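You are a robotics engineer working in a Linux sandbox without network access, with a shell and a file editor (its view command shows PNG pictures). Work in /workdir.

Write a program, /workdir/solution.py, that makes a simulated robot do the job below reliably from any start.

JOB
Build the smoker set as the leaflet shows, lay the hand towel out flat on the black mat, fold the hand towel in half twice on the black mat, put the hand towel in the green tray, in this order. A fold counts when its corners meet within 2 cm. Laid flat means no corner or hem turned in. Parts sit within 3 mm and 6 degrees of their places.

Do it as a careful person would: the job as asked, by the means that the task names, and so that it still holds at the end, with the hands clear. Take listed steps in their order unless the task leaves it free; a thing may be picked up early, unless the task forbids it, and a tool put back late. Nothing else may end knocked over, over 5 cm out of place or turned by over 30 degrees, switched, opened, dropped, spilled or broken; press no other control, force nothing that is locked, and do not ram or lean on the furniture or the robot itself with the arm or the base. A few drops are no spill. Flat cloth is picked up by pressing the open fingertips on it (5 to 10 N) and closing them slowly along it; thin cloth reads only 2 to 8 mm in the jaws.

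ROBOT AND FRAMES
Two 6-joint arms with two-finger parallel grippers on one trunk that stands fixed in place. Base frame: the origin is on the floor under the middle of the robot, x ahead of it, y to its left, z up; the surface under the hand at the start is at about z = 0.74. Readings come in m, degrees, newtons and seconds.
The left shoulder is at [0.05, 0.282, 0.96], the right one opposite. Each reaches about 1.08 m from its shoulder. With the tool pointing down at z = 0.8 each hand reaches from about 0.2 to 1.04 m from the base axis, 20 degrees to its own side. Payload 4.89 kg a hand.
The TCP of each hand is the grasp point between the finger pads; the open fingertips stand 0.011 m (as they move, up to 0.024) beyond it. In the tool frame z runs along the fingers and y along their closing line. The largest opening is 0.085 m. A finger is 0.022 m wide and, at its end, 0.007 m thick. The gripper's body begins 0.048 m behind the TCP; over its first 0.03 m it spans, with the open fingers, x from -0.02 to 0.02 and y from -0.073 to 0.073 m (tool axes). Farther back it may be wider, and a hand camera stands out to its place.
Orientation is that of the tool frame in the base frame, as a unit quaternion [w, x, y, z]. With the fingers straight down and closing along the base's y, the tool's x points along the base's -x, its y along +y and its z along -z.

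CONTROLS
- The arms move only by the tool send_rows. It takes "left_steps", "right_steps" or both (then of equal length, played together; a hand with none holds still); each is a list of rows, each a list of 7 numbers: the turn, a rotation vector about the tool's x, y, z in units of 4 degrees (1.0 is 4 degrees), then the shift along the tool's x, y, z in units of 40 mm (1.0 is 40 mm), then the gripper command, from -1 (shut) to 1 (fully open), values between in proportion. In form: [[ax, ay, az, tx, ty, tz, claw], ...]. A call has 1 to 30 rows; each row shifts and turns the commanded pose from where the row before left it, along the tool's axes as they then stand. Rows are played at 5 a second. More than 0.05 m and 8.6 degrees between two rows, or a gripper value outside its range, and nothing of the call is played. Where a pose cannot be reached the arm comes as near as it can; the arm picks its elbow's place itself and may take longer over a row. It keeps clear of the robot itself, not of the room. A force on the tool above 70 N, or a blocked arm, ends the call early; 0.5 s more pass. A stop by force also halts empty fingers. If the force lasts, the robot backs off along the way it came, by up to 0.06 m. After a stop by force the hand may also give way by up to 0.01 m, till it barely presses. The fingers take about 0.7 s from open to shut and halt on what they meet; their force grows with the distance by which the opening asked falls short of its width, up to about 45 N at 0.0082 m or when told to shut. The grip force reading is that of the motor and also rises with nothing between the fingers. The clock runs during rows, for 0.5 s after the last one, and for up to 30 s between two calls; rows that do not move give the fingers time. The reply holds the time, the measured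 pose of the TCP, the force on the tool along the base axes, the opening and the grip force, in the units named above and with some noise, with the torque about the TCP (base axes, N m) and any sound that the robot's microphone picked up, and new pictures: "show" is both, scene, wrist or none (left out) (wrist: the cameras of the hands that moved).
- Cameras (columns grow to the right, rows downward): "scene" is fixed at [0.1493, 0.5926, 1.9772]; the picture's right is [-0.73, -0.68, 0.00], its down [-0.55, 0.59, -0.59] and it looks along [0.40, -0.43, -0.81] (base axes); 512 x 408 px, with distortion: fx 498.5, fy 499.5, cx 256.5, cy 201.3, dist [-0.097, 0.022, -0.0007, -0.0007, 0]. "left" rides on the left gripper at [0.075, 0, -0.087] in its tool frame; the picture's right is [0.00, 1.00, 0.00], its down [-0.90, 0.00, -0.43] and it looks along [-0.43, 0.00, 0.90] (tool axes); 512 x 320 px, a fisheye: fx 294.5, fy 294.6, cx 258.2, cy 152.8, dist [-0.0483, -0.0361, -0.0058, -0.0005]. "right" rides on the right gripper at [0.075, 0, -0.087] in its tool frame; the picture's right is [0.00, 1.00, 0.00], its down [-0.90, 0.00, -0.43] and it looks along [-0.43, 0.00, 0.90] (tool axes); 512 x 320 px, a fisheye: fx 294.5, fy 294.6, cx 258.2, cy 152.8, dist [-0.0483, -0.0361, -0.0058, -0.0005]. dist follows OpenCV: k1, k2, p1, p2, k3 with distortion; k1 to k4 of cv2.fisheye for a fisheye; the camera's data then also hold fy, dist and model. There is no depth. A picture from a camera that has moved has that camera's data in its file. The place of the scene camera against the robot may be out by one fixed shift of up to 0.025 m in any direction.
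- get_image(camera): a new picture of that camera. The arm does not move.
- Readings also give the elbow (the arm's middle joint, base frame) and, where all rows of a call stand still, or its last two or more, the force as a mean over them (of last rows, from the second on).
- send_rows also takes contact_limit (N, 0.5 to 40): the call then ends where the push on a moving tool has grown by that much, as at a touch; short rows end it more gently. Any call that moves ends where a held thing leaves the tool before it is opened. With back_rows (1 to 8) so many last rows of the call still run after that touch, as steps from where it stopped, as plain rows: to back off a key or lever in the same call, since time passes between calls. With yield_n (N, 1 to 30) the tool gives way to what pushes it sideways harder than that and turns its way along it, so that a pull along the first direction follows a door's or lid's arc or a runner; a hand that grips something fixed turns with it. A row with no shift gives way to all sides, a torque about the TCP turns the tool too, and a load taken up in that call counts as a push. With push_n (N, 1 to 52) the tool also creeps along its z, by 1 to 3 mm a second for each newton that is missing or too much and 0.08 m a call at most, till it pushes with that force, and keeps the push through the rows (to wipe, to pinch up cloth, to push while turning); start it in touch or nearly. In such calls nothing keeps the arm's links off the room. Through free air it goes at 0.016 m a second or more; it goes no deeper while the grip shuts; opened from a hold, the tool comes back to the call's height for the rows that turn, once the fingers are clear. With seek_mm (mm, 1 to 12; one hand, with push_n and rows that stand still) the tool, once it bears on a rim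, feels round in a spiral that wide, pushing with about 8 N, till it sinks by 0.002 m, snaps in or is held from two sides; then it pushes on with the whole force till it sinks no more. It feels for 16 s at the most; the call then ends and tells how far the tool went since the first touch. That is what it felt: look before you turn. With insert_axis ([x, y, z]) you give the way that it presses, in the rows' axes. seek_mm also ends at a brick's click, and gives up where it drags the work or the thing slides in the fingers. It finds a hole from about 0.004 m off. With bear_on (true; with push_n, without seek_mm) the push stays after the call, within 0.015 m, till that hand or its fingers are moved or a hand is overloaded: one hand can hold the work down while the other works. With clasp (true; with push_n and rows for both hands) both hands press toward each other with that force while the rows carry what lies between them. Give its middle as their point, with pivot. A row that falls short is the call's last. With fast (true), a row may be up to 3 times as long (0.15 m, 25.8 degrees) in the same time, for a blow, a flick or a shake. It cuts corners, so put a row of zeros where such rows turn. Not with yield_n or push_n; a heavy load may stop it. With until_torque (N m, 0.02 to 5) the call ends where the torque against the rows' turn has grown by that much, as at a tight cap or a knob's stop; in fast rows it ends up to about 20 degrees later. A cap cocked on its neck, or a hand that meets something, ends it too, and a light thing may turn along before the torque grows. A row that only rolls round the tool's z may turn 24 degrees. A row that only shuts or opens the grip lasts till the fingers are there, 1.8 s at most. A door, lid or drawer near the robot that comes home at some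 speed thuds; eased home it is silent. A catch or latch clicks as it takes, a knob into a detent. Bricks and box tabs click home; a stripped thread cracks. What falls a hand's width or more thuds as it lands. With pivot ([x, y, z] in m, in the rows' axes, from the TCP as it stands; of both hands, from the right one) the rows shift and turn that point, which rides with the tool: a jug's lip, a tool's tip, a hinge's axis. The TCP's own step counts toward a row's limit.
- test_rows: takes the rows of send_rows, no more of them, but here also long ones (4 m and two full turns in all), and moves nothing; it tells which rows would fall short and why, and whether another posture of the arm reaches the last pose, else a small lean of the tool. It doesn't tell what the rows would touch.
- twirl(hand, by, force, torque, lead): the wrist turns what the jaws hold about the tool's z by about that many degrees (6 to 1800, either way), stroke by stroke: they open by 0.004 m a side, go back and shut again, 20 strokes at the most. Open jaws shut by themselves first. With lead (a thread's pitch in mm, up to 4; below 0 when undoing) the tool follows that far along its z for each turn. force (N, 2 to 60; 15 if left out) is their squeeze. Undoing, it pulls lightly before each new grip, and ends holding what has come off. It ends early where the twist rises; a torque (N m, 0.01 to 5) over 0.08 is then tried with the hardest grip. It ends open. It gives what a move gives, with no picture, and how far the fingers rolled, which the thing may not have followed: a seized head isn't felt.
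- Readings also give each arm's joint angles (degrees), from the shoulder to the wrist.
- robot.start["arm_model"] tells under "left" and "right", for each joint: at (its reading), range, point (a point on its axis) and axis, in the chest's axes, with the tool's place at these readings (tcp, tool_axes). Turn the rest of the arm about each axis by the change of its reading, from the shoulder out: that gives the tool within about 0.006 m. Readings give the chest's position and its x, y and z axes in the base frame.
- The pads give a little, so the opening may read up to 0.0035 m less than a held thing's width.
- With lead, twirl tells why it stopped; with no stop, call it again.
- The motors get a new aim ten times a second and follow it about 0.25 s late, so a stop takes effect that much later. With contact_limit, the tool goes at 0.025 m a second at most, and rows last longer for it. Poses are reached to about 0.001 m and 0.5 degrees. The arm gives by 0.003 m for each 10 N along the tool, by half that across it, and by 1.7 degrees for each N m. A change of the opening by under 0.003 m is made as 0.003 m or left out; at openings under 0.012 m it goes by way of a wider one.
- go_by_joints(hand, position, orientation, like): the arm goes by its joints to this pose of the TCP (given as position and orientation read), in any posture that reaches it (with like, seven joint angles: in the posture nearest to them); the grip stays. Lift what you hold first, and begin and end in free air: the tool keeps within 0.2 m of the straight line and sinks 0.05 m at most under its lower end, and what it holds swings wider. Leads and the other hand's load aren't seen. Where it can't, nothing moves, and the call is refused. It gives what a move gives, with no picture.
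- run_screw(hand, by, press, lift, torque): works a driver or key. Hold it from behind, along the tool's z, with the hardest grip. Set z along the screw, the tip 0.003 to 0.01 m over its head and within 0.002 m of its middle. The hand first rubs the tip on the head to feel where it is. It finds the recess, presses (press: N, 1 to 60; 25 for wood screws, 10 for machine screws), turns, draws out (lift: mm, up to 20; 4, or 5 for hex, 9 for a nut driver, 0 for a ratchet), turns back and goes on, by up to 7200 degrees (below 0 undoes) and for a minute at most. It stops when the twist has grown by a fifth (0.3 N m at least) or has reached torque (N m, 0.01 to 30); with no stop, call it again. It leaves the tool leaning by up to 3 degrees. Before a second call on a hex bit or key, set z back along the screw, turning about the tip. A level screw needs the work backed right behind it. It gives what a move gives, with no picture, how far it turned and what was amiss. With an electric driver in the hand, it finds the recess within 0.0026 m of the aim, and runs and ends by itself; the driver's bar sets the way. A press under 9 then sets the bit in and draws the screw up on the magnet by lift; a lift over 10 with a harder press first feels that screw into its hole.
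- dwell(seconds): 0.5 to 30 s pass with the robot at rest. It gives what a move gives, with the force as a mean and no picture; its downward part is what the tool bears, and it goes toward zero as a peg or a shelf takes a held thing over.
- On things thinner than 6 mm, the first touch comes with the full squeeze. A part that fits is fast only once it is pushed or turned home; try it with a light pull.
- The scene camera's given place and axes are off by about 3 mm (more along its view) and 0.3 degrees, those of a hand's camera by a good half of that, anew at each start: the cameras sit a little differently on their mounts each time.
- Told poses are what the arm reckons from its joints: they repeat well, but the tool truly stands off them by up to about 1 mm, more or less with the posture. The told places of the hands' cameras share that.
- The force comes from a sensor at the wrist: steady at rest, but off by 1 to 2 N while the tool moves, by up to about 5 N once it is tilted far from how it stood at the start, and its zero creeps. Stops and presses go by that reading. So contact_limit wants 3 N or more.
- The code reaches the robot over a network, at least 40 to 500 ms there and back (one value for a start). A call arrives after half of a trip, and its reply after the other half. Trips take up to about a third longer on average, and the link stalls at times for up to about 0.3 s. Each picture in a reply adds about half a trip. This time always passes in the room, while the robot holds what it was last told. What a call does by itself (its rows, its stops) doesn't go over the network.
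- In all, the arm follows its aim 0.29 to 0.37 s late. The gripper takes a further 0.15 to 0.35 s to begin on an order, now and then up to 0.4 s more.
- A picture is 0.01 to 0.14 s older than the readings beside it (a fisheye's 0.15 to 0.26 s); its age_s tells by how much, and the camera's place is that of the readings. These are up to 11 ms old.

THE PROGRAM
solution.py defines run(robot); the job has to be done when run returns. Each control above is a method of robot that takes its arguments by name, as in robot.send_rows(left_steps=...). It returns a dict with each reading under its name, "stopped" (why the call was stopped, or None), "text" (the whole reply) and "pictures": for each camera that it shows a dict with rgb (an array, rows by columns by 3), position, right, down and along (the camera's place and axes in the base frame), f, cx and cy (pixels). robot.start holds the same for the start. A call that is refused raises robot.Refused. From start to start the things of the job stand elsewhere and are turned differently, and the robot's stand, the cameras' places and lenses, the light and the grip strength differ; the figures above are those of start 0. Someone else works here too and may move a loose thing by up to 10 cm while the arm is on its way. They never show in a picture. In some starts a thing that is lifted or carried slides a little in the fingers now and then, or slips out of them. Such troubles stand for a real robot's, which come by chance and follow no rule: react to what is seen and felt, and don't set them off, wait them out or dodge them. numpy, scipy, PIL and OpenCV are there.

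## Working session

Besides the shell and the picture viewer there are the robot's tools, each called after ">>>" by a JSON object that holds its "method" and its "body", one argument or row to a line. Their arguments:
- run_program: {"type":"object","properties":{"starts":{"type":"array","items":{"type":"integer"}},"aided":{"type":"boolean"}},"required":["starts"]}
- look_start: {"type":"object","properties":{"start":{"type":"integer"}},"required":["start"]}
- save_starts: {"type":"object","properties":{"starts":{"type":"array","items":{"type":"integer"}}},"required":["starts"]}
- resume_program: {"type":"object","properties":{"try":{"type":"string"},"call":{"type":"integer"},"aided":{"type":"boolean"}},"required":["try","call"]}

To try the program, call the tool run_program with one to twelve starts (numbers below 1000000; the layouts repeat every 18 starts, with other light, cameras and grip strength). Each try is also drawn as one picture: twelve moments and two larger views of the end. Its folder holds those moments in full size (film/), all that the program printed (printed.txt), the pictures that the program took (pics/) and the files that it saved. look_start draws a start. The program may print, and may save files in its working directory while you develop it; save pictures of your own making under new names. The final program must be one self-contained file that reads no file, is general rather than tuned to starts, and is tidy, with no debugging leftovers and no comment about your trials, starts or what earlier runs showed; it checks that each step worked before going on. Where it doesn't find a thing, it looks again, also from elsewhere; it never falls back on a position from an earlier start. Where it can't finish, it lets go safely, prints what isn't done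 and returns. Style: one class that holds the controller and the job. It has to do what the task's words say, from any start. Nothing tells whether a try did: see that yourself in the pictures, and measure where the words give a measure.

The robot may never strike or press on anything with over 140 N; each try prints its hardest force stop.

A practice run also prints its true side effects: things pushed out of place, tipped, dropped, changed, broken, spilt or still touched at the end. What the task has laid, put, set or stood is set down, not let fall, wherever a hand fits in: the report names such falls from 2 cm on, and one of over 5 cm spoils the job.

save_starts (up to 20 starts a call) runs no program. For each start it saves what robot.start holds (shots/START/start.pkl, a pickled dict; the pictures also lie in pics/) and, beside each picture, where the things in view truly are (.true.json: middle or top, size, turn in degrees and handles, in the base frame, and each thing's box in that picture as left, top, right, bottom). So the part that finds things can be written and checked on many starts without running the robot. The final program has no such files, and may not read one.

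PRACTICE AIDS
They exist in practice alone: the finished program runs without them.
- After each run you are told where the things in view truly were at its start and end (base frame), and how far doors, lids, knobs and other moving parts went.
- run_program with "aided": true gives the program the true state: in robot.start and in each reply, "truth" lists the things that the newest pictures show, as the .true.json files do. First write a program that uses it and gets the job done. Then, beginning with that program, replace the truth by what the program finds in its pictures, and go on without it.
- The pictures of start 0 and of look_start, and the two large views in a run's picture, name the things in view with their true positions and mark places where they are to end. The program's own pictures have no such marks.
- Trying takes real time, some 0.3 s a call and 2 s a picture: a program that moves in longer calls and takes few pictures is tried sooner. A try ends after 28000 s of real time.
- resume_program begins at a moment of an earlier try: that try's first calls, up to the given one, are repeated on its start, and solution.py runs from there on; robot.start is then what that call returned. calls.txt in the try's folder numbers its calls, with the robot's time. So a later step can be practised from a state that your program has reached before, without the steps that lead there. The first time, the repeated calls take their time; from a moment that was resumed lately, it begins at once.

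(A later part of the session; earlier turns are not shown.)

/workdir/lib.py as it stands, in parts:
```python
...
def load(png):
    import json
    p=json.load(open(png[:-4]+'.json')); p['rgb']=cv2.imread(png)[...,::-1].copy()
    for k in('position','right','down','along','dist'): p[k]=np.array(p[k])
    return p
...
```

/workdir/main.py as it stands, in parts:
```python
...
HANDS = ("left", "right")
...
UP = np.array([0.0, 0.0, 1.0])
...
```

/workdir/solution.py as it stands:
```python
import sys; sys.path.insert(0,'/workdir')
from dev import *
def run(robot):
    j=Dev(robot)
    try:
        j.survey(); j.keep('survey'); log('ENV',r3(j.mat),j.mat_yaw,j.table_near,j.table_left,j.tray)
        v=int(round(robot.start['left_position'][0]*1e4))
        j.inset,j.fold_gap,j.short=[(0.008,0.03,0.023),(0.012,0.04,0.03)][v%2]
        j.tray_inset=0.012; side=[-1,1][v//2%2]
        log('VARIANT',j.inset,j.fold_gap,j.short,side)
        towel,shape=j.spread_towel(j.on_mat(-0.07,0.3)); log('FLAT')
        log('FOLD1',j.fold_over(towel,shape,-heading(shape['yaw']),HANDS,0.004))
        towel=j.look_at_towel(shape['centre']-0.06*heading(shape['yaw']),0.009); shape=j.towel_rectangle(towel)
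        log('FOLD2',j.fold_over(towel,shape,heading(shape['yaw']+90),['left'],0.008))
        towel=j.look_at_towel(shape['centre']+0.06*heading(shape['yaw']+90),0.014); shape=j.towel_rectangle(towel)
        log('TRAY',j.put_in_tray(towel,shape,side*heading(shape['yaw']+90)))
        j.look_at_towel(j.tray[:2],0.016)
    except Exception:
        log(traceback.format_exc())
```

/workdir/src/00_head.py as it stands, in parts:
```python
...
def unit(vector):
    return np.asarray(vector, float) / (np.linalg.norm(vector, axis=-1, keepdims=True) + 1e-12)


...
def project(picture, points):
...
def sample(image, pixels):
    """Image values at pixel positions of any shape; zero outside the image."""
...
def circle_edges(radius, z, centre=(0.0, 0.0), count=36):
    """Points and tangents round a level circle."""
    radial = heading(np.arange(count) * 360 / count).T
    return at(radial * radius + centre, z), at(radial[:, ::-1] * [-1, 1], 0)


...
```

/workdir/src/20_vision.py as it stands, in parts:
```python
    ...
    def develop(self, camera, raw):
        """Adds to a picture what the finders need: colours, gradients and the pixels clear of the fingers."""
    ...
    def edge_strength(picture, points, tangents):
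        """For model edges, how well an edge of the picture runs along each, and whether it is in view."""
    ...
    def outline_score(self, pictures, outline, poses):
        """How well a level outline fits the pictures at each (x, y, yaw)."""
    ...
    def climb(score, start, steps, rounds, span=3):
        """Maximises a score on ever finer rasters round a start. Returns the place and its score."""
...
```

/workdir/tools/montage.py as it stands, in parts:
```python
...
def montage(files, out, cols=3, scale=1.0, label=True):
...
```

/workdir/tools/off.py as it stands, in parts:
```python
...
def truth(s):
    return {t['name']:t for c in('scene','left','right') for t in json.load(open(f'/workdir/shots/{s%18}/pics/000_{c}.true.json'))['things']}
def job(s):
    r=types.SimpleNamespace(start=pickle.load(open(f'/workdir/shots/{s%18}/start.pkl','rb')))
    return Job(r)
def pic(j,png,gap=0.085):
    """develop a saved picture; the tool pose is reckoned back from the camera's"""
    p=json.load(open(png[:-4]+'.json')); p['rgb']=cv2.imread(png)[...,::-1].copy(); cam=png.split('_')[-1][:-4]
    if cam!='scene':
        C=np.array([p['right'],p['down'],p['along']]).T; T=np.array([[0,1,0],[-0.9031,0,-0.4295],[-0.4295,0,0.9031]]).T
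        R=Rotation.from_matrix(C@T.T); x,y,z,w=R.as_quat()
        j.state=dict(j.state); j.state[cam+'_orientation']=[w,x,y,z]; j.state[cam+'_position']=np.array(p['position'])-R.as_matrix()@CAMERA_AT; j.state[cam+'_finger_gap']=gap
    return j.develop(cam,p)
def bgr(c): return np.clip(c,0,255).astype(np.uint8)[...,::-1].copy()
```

View /workdir/start0/pics/000_scene.png

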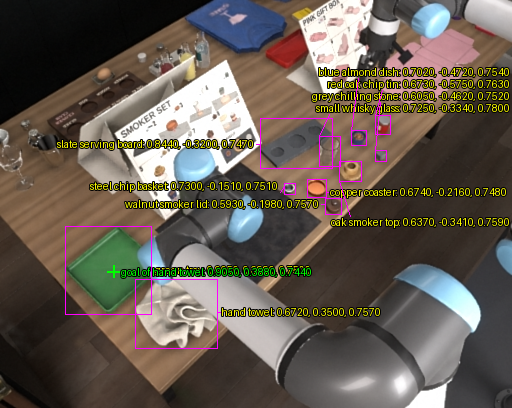

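```bash
cd /workdir && cat tools/off.py tools/montage.py; ls runs; ls runs/003_start0 runs/003_start0/pics; ls runs/007_start0 | head -30; python3 -c "
import json
t=json.load(open([__import__('glob').glob('shots/0/pics/*right*.true.json')][0][0]))
print(json.dumps(t)[:4000])"
```

```text
import sys,json,pickle,glob,types
sys.path.insert(0,'/workdir'); sys.path.insert(0,'/workdir/tools')
import numpy as np, cv2
from montage import montage
import main; from main import *
def truth(s):
    return {t['name']:t for c in('scene','left','right') for t in json.load(open(f'/workdir/shots/{s%18}/pics/000_{c}.true.json'))['things']}
def job(s):
    r=types.SimpleNamespace(start=pickle.load(open(f'/workdir/shots/{s%18}/start.pkl','rb')))
    return Job(r)
def pic(j,png,gap=0.085):
    """develop a saved picture; the tool pose is reckoned back from the camera's"""
    p=json.load(open(png[:-4]+'.json')); p['rgb']=cv2.imread(png)[...,::-1].copy(); cam=png.split('_')[-1][:-4]
    if cam!='scene':
        C=np.array([p['right'],p['down'],p['along']]).T; T=np.array([[0,1,0],[-0.9031,0,-0.4295],[-0.4295,0,0.9031]]).T
        R=Rotation.from_matrix(C@T.T); x,y,z,w=R.as_quat()
        j.state=dict(j.state); j.state[cam+'_orientation']=[w,x,y,z]; j.state[cam+'_position']=np.array(p['position'])-R.as_matrix()@CAMERA_AT; j.state[cam+'_finger_gap']=gap
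    return j.develop(cam,p)
def bgr(c): return np.clip(c,0,255).astype(np.uint8)[...,::-1].copy()
import sys, cv2, numpy as np
def montage(files, out, cols=3, scale=1.0, label=True):
    ims=[]
    for f in files:
        im=cv2.imread(f) if isinstance(f,str) else f
        if scale!=1: im=cv2.resize(im,None,fx=scale,fy=scale,interpolation=cv2.INTER_CUBIC if scale>1 else cv2.INTER_AREA)
        if label and isinstance(f,str):
            im=im.copy(); t='/'.join(f.split('/')[-3:])
            cv2.putText(im,t,(3,12),0,0.4,(0,255,255),1)
        ims.append(im)
    h=max(i.shape[0] for i in ims); w=max(i.shape[1] for i in ims)
    rows=(len(ims)+cols-1)//cols
    M=np.zeros((rows*h,cols*w,3),np.uint8)
    for k,i in enumerate(ims):
        M[(k//cols)*h:(k//cols)*h+i.shape[0],(k%cols)*w:(k%cols)*w+i.shape[1]]=i
    cv2.imwrite(out,M)
if __name__=='__main__':
    montage(sys.argv[4:],sys.argv[1],int(sys.argv[2]),float(sys.argv[3]))
002_start1
003_start0
003_start7
004_start0
005_start0
005_start1
005_start2
005_start3
005_start5
005_start6
005_start7
005_start9
006_start3
007_start0
007_start1
007_start10
007_start12
007_start14
007_start16
007_start2
007_start3
007_start5
007_start6
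007_start7
007_start9
runs/003_start0:
calls.txt
film
film.png
pics
printed.txt
solution.py

runs/003_start0/pics:
000_left.json
000_left.png
000_right.json
000_right.png
000_scene.json
000_scene.png
002_right.json
002_right.png
002_scene.json
002_scene.png
003_right.json
003_right.png
004_right.json
004_right.png
007_right.json
007_right.png
008_right.json
008_right.png
011_right.json
011_right.png
012_right.json
012_right.png
015_right.json
015_right.png
016_right.json
016_right.png
019_right.json
019_right.png
020_right.json
020_right.png
023_right.json
023_right.png
025_right.json
025_right.png
027_right.json
027_right.png
029_right.json
029_right.png
031_right.json
031_right.png
033_right.json
033_right.png
034_right.json
034_right.png
calls.txt
events.pkl
film
film.png
log.txt
p001.pkl
p002.pkl
p003.pkl
p004.pkl
p005.pkl
p006.pkl
p007.pkl
p008.pkl
p009.pkl
p010.pkl
p011.pkl
p012.pkl
p013.pkl
p014.pkl
p015.pkl
p016.pkl
p017.pkl
p018.pkl
p019.pkl
p020.pkl
p021.pkl
p022.pkl
p023.pkl
p024.pkl
p025.pkl
{"time_s": 0.0, "things": [{"name": "slate serving board", "centre": [0.844, -0.32, 0.747], "size": [0.236, 0.09, 0.015], "yaw": -100.0, "tilt": 0, "foot_top_z": [0.74, 0.755], "box": [240, 143, 385, 212]}, {"name": "copper coaster", "centre": [0.674, -0.216, 0.748], "size": [0.059, 0.059, 0.016], "yaw": 95.0, "tilt": 0, "foot_top_z": [0.74, 0.756], "box": [366, 61, 406, 103]}, {"name": "small whisky glass", "centre": [0.725, -0.334, 0.78], "size": [0.062, 0.062, 0.08], "yaw": -87.0, "tilt": 0, "foot_top_z": [0.74, 0.82], "box": [294, 93, 344, 150]}, {"name": "grey chilling stone", "centre": [0.605, -0.462, 0.752], "size": [0.024, 0.024, 0.024], "yaw": -10.0, "tilt": 0, "foot_top_z": [0.74, 0.764], "box": [212, 20, 234, 40]}, {"name": "oak smoker top", "centre": [0.637, -0.341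, 0.759], "size": [0.072, 0.07, 0.038], "yaw": -89.0, "tilt": 0, "foot_top_z": [0.74, 0.778], "box": [283, 26, 337, 79]}, {"name": "steel chip basket", "centre": [0.73, -0.151, 0.751], "size": [0.033, 0.033, 0.023], "yaw": -5.0, "tilt": 0, "foot_top_z": [0.74, 0.763], "box": [407, 109, 428, 131]}, {"name": "walnut smoker lid", "centre": [0.593, -0.198, 0.757], "size": [0.045, 0.044, 0.034], "yaw": 5.0, "tilt": 0, "foot_top_z": [0.74, 0.774], "box": [382, 15, 417, 50]}, {"name": "red oak chip tin", "centre": [0.673, -0.575, 0.763], "size": [0.043, 0.043, 0.047], "yaw": 80.0, "tilt": 0, "foot_top_z": [0.74, 0.787], "box": [128, 65, 167, 102]}, {"name": "blue almond dish", "centre": [0.702, -0.472, 0.754], "size": [0.05, 0.05, 0.028], "yaw": -74.0, "tilt": 0, "foot_top_z": [0.74, 0.768], "box": [199, 81, 235, 117]}, {"name": "hand towel", "centre": [0.672, 0.35, 0.757], "corners": [[0.784, 0.312, 0.76], [0.756, 0.427, 0.748], [0.6, 0.407, 0.746], [0.612, 0.242, 0.75]], "top_z": 0.805, "own_corners": [[0.653, 0.395, 0.743], [0.581, 0.327, 0.745], [0.612, 0.242, 0.75], [0.725, 0.366, 0.769]], "lies_open": 0.41, "box": [517, 66, 547, 152]}, {"name": "black mat", "top": [0.755, 0.045, 0.742], "size": [0.356, 0.336], "yaw": -90.0}, {"name": "tray", "top": [0.905, 0.388, 0.744], "size": [0.187, 0.187], "yaw": -88.0}, {"name": "green tray", "centre": [0.905, 0.388, 0.75], "size": [0.195, 0.195, 0.02], "yaw": -88.0, "tilt": 0, "foot_top_z": [0.74, 0.76], "box": [503, 156, 542, 222]}]}
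```

```bash
cd /workdir && python3 tools/montage.py view/a.png 3 1.0 runs/003_start0/pics/0{03,07,11,15,19,23,25,27,29,31,33,34}_right.png && cat runs/003_start0/solution.py | head -60
```

```text
import sys; sys.path.insert(0,'/workdir')
from lib import *
def run(robot):
    c=C(robot)
    print(type(robot.start['truth']))
    c.go('left',[0.55,0.45,1.05],DOWN)
    c.go('right',[0.62,-0.33,1.05],DOWN,show='both')
    T=dict(c.truth)
    for name in ['copper coaster','small whisky glass','oak smoker top','steel chip basket','walnut smoker lid','red oak chip tin','blue almond dish']:
        p=np.array(T[name]['centre'])
        R=ori(0,35,0)
        look=R@np.array([-0.43,0,0.9])
        cam=p-look*0.25
        q=cam-R@np.array([0.075,0,-0.087])
        c.play([{'right':(q+[0,0,0.05],R)},{'right':(q,R)},{'n':2}],show='wrist')
        c.play([{'right':(q+[0,0,0.08],R)},{'right':(p+[0,0,0.11],DOWN)},{'n':2}],show='wrist')
        c.go('right',p+[0,0,0.16])
    b=T['slate serving board']; a=np.radians(b['yaw'])
    for k in(-0.078,0,0.078):
        p=np.array(b['centre'])+k*np.array([np.cos(a),np.sin(a),0])
        c.play([{'right':(p+[0,0,0.13],DOWN)},{'n':2}],show='wrist')
```

View /workdir/view/a.png

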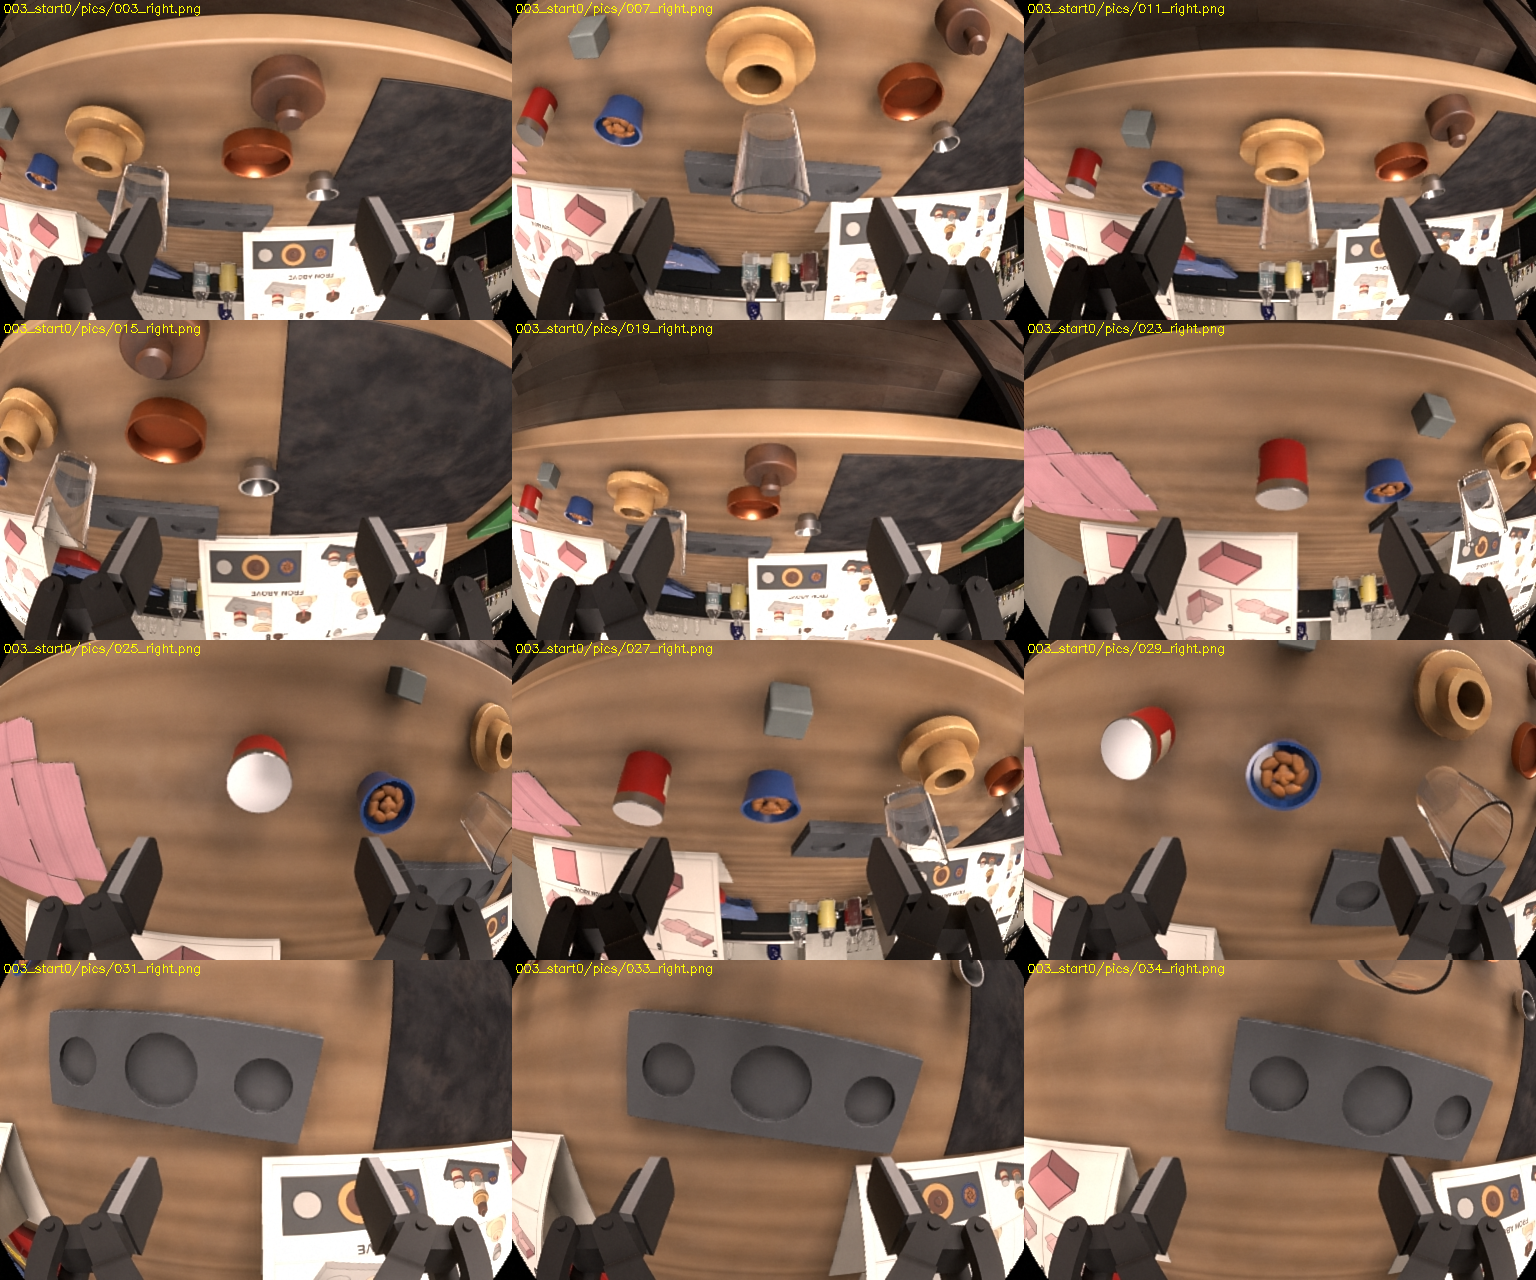

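```bash
cd /workdir && cat > tools/geo.py <<'EOF'
from off import *
import matplotlib
EOF
python3 -c "import matplotlib" ; cat > tools/geo.py <<'EOF'
from off import *
names=['copper coaster','small whisky glass','oak smoker top','steel chip basket','walnut smoker lid','red oak chip tin','blue almond dish']
tiles=[]
for s in (0,7):
    j=job(s); T=truth(s)
    pics=[pic(j,f) for f in sorted(glob.glob(f'/workdir/runs/003_start{s}/pics/*_right.png'))]
    for n in names:
        c=np.array(T[n]['centre']); 
        near=[p for p in pics if np.linalg.norm(p['position']-c)<0.33 and sample(p['clear'],project(p,c)[None])[0]>0.99]
        R,Z=np.meshgrid(np.arange(4,42,0.25),np.arange(-2,T[n]['size'][2]*1000+6,0.5))
        def scan(xy):
            pts,tan=circle_edges(1.0,0,count=48)
            P=pts[None,None]*R[...,None,None]/1000; P[...,2]=0.74+Z[...,None]/1000; P[...,:2]+=xy
            tot=0;cnt=0
            for p in near:
                e,seen=j.edge_strength(p,P,np.broadcast_to(tan,P.shape)); tot=tot+e.sum(-1); cnt=cnt+seen.sum(-1)
            return tot/np.maximum(cnt,1)
        S=scan(c[:2]); k=np.unravel_index(S.argmax(),S.shape); r,z=R[k]/1000,Z[k]/1000
        best,_=j.climb(lambda q:j.outline_score(near,circle_edges(r,0.74+z),q),[*c[:2],0],(0.0007,0.0007,0),3)
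        S=scan(best[:2])
        pk=np.argwhere((S==ndimage.maximum_filter(S,7))&(S>0.12))
        print(s,n,len(near),np.round((best[:2]-c[:2])*1000,1),sorted([(round(float(S[a,b]),2),float(R[a,b]),float(Z[a,b])) for a,b in pk])[::-1][:7])
EOF
cd tools && python3 geo.py
```

```text
0 copper coaster 10 [ 0.  -0.7] [(0.57, 27.75, 17.5), (0.45, 28.5, 1.0), (0.21, 19.5, 9.0)]
0 small whisky glass 9 [ 0.4 -0.5] [(0.46, 28.25, 81.0), (0.45, 31.25, 81.5), (0.16, 24.25, 1.5), (0.15, 23.5, 74.5), (0.14, 22.75, 85.0), (0.14, 16.0, 9.5), (0.13, 21.0, 6.5)]
0 oak smoker top 14 [ 0.2 -0.7] [(0.66, 13.25, 37.5), (0.42, 22.25, 39.0), (0.37, 36.25, 17.5), (0.29, 37.0, 9.5), (0.2, 23.0, 19.5), (0.19, 38.25, 4.0), (0.19, 18.75, 35.0)]
0 steel chip basket 10 [ 0.7 -0.4] [(0.53, 17.0, 24.0), (0.48, 15.0, 25.0), (0.17, 11.75, 1.0), (0.15, 8.5, -2.0), (0.14, 14.0, 10.5)]
0 walnut smoker lid 8 [ 0.  -0.5] [(0.43, 22.0, 19.0), (0.32, 6.5, 34.5), (0.28, 9.25, 31.5), (0.26, 22.75, 0.5), (0.14, 31.5, 7.5), (0.13, 6.75, 18.5), (0.12, 28.0, 11.5)]
0 red oak chip tin 7 [ 0.2 -0.5] [(0.53, 21.0, 48.0), (0.3, 20.25, 1.5), (0.25, 20.75, 39.0), (0.19, 16.25, 35.5), (0.17, 24.25, 41.5), (0.14, 22.0, 14.0), (0.13, 20.5, 11.0)]
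0 blue almond dish 6 [ 0.7 -0.5] [(0.63, 22.5, 28.5), (0.6, 24.5, 27.5), (0.5, 17.0, 23.5), (0.27, 20.0, 1.0), (0.23, 9.25, 24.0), (0.2, 26.75, 5.5), (0.2, 14.0, 33.5)]
7 copper coaster 10 [-0.5  1.1] [(0.55, 29.0, 13.5), (0.5, 29.0, -1.5), (0.35, 25.5, 3.5), (0.34, 32.75, 4.5)]
7 small whisky glass 7 [0.5 1.2] [(0.44, 29.5, 80.0), (0.33, 32.0, 81.0), (0.19, 24.75, 85.5), (0.14, 26.0, 3.0), (0.14, 23.5, 4.0), (0.13, 23.5, 74.5), (0.12, 18.75, 71.0)]
7 oak smoker top 4 [-0.3  0.4] [(0.73, 13.5, 36.5), (0.55, 22.25, 37.5), (0.36, 36.0, 16.0), (0.36, 22.0, 17.0), (0.3, 37.25, 8.0), (0.26, 41.75, 2.0), (0.26, 37.25, 11.5)]
7 steel chip basket 8 [-1.   2.8] [(0.54, 15.25, 23.5), (0.17, 9.5, -2.0), (0.16, 9.75, 6.0), (0.16, 8.75, 6.0), (0.15, 23.0, 7.5), (0.15, 22.5, 14.5), (0.15, 20.75, 11.5)]
7 walnut smoker lid 6 [-1.6  1.6] [(0.38, 22.0, 16.5), (0.37, 22.75, 0.0), (0.33, 9.0, 30.5), (0.28, 6.5, 18.0), (0.27, 8.0, 19.5), (0.23, 6.5, 33.5), (0.19, 28.25, 5.0)]
7 red oak chip tin 11 [-1.6  0.9] [(0.43, 21.0, 46.5), (0.3, 20.5, -0.5), (0.22, 21.25, 37.0), (0.21, 21.25, 29.5), (0.2, 21.0, 10.0)]
7 blue almond dish 3 [0.2 0.2] [(0.63, 22.75, 26.5), (0.59, 25.25, 26.0), (0.49, 17.5, 22.5), (0.35, 20.75, 20.5), (0.29, 21.75, 1.0), (0.27, 8.0, 21.0), (0.24, 5.25, 23.0)]Traceback (most recent call last):
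  File "<string>", line 1, in <module>
    import matplotlib
ModuleNotFoundError: No module named 'matplotlib'
```

```bash
cd /workdir/tools && cat > crop.py <<'EOF'
from off import *
names=['copper coaster','small whisky glass','oak smoker top','steel chip basket','walnut smoker lid','red oak chip tin','blue almond dish']
tiles=[]
for s in (0,7):
    j=job(s); T=truth(s)
    pics=[pic(j,f) for f in sorted(glob.glob(f'/workdir/runs/003_start{s}/pics/*_right.png'))]
    for side in (1,0):
      for n in names:
        c=np.array(T[n]['centre']); 
        near=[p for p in pics if np.linalg.norm(p['position']-c)<0.3 and sample(p['clear'],project(p,c)[None])[0]>0.99]
        p=(max if side else min)(near,key=lambda p:unit(c-p['position'])[2]-(2*side-1)*np.linalg.norm(p['position']-c)*2)
        d=unit(c-p['position']); r=unit(np.cross(d,UP)); u=np.cross(r,d)
        h=max(T[n]['size'])*0.72
        g=np.linspace(-h,h,220); P=c+g[None,:,None]*r-g[:,None,None]*u
        tiles.append(bgr(cv2.remap(np.asarray(p['rgb']),project(p,P).astype(np.float32),None,cv2.INTER_CUBIC)))
montage(tiles,'/workdir/view/a.png',7)
EOF
python3 crop.py
```

```text
(no output)
```

View /workdir/view/a.png

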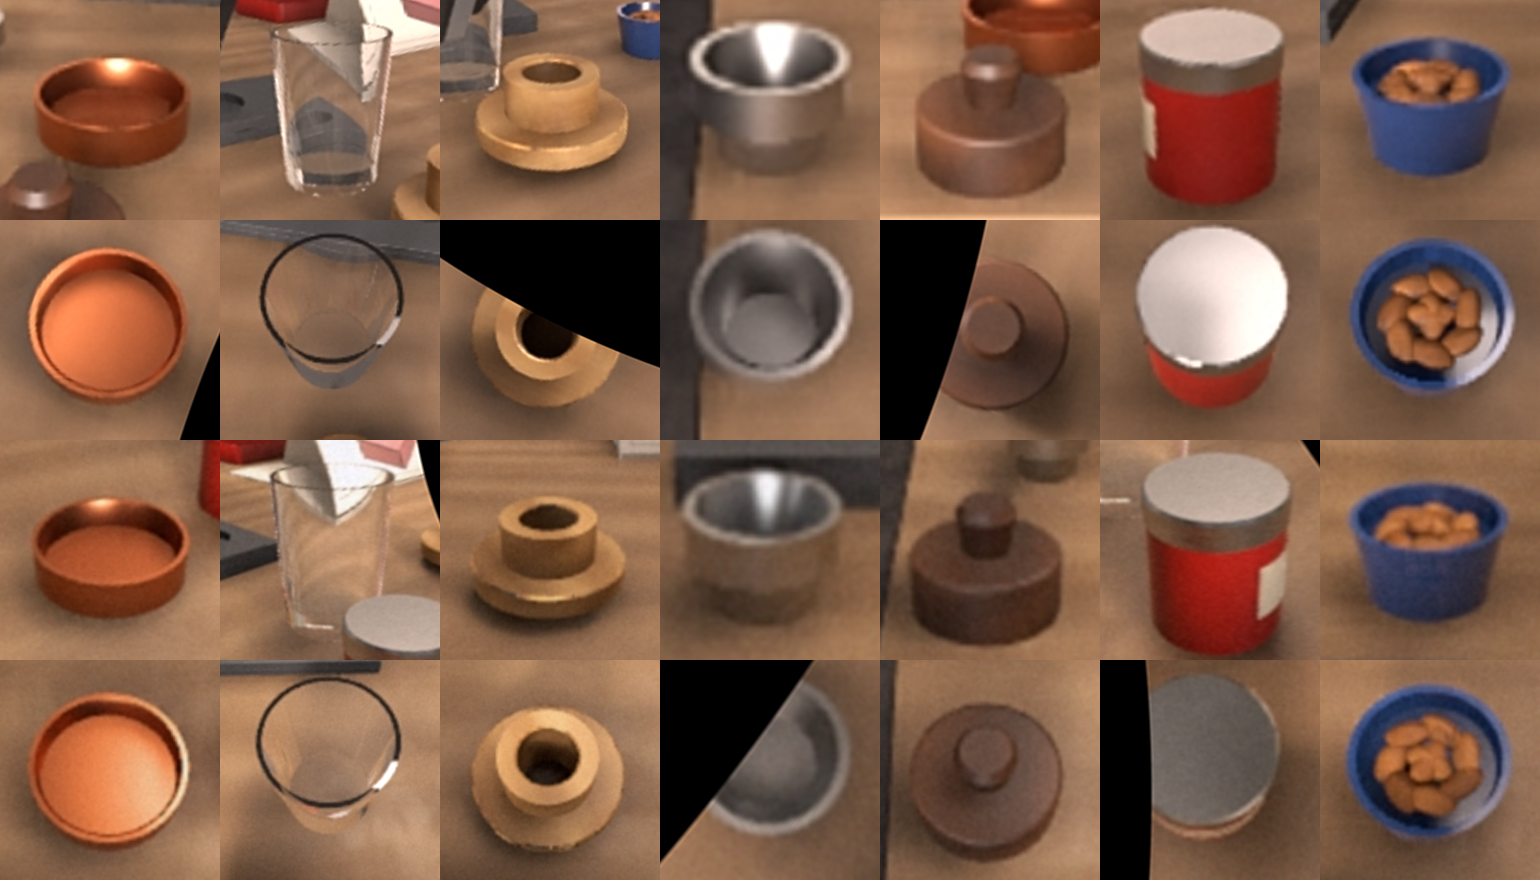

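```bash
cd /workdir
cat >> tools/off.py <<'EOF'
def events(d):
    f=open(d+'/events.pkl','rb'); out=[]
    while True:
        try: out.append(pickle.load(f))
        except EOFError: return out
def load(j,d,n,mount=None):
    r=pickle.load(open(f'{d}/p{n:03d}.pkl','rb')); j.state=r['state']
    if r['camera'] in HANDS: j.mount[r['camera']]=r['mount'] if mount is None else mount
    p=j.develop(r['camera'],r['raw']); p['id']=n; p['truth']=r['truth']; p['call']=r['call']; return p
def setenv(j,ev):
    for k,v in ev['env'].items(): setattr(j,k,v)
FULL={'coaster':'copper coaster','glass':'small whisky glass','stone':'grey chilling stone','top':'oak smoker top','basket':'steel chip basket','lid':'walnut smoker lid','tin':'red oak chip tin','dish':'blue almond dish','board':'slate serving board'}
EOF
cd tools && cat > t1.py <<'EOF'
from off import *
tiles=[]
for s in (0,5,14):
    d=f'/workdir/runs/007_start{s}'; j=job(s); ev=events(d)[0]; setenv(j,ev)
    P=[load(j,d,n) for n in range(1,12)]
    print([(p['id'],p['camera']) for p in P])
    tiles+=[bgr(p['rgb']) for p in P if p['camera']=='right'][1:]
montage(tiles,'/workdir/view/a.png',4,0.8)
EOF
python3 t1.py
```

```text
[(1, 'scene'), (2, 'right'), (3, 'left'), (4, 'left'), (5, 'right'), (6, 'left'), (7, 'right'), (8, 'left'), (9, 'right'), (10, 'left'), (11, 'right')]
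[(1, 'scene'), (2, 'right'), (3, 'left'), (4, 'left'), (5, 'right'), (6, 'left'), (7, 'right'), (8, 'left'), (9, 'right'), (10, 'left'), (11, 'right')]
[(1, 'scene'), (2, 'right'), (3, 'left'), (4, 'left'), (5, 'right'), (6, 'left'), (7, 'right'), (8, 'left'), (9, 'right'), (10, 'left'), (11, 'right')]
```

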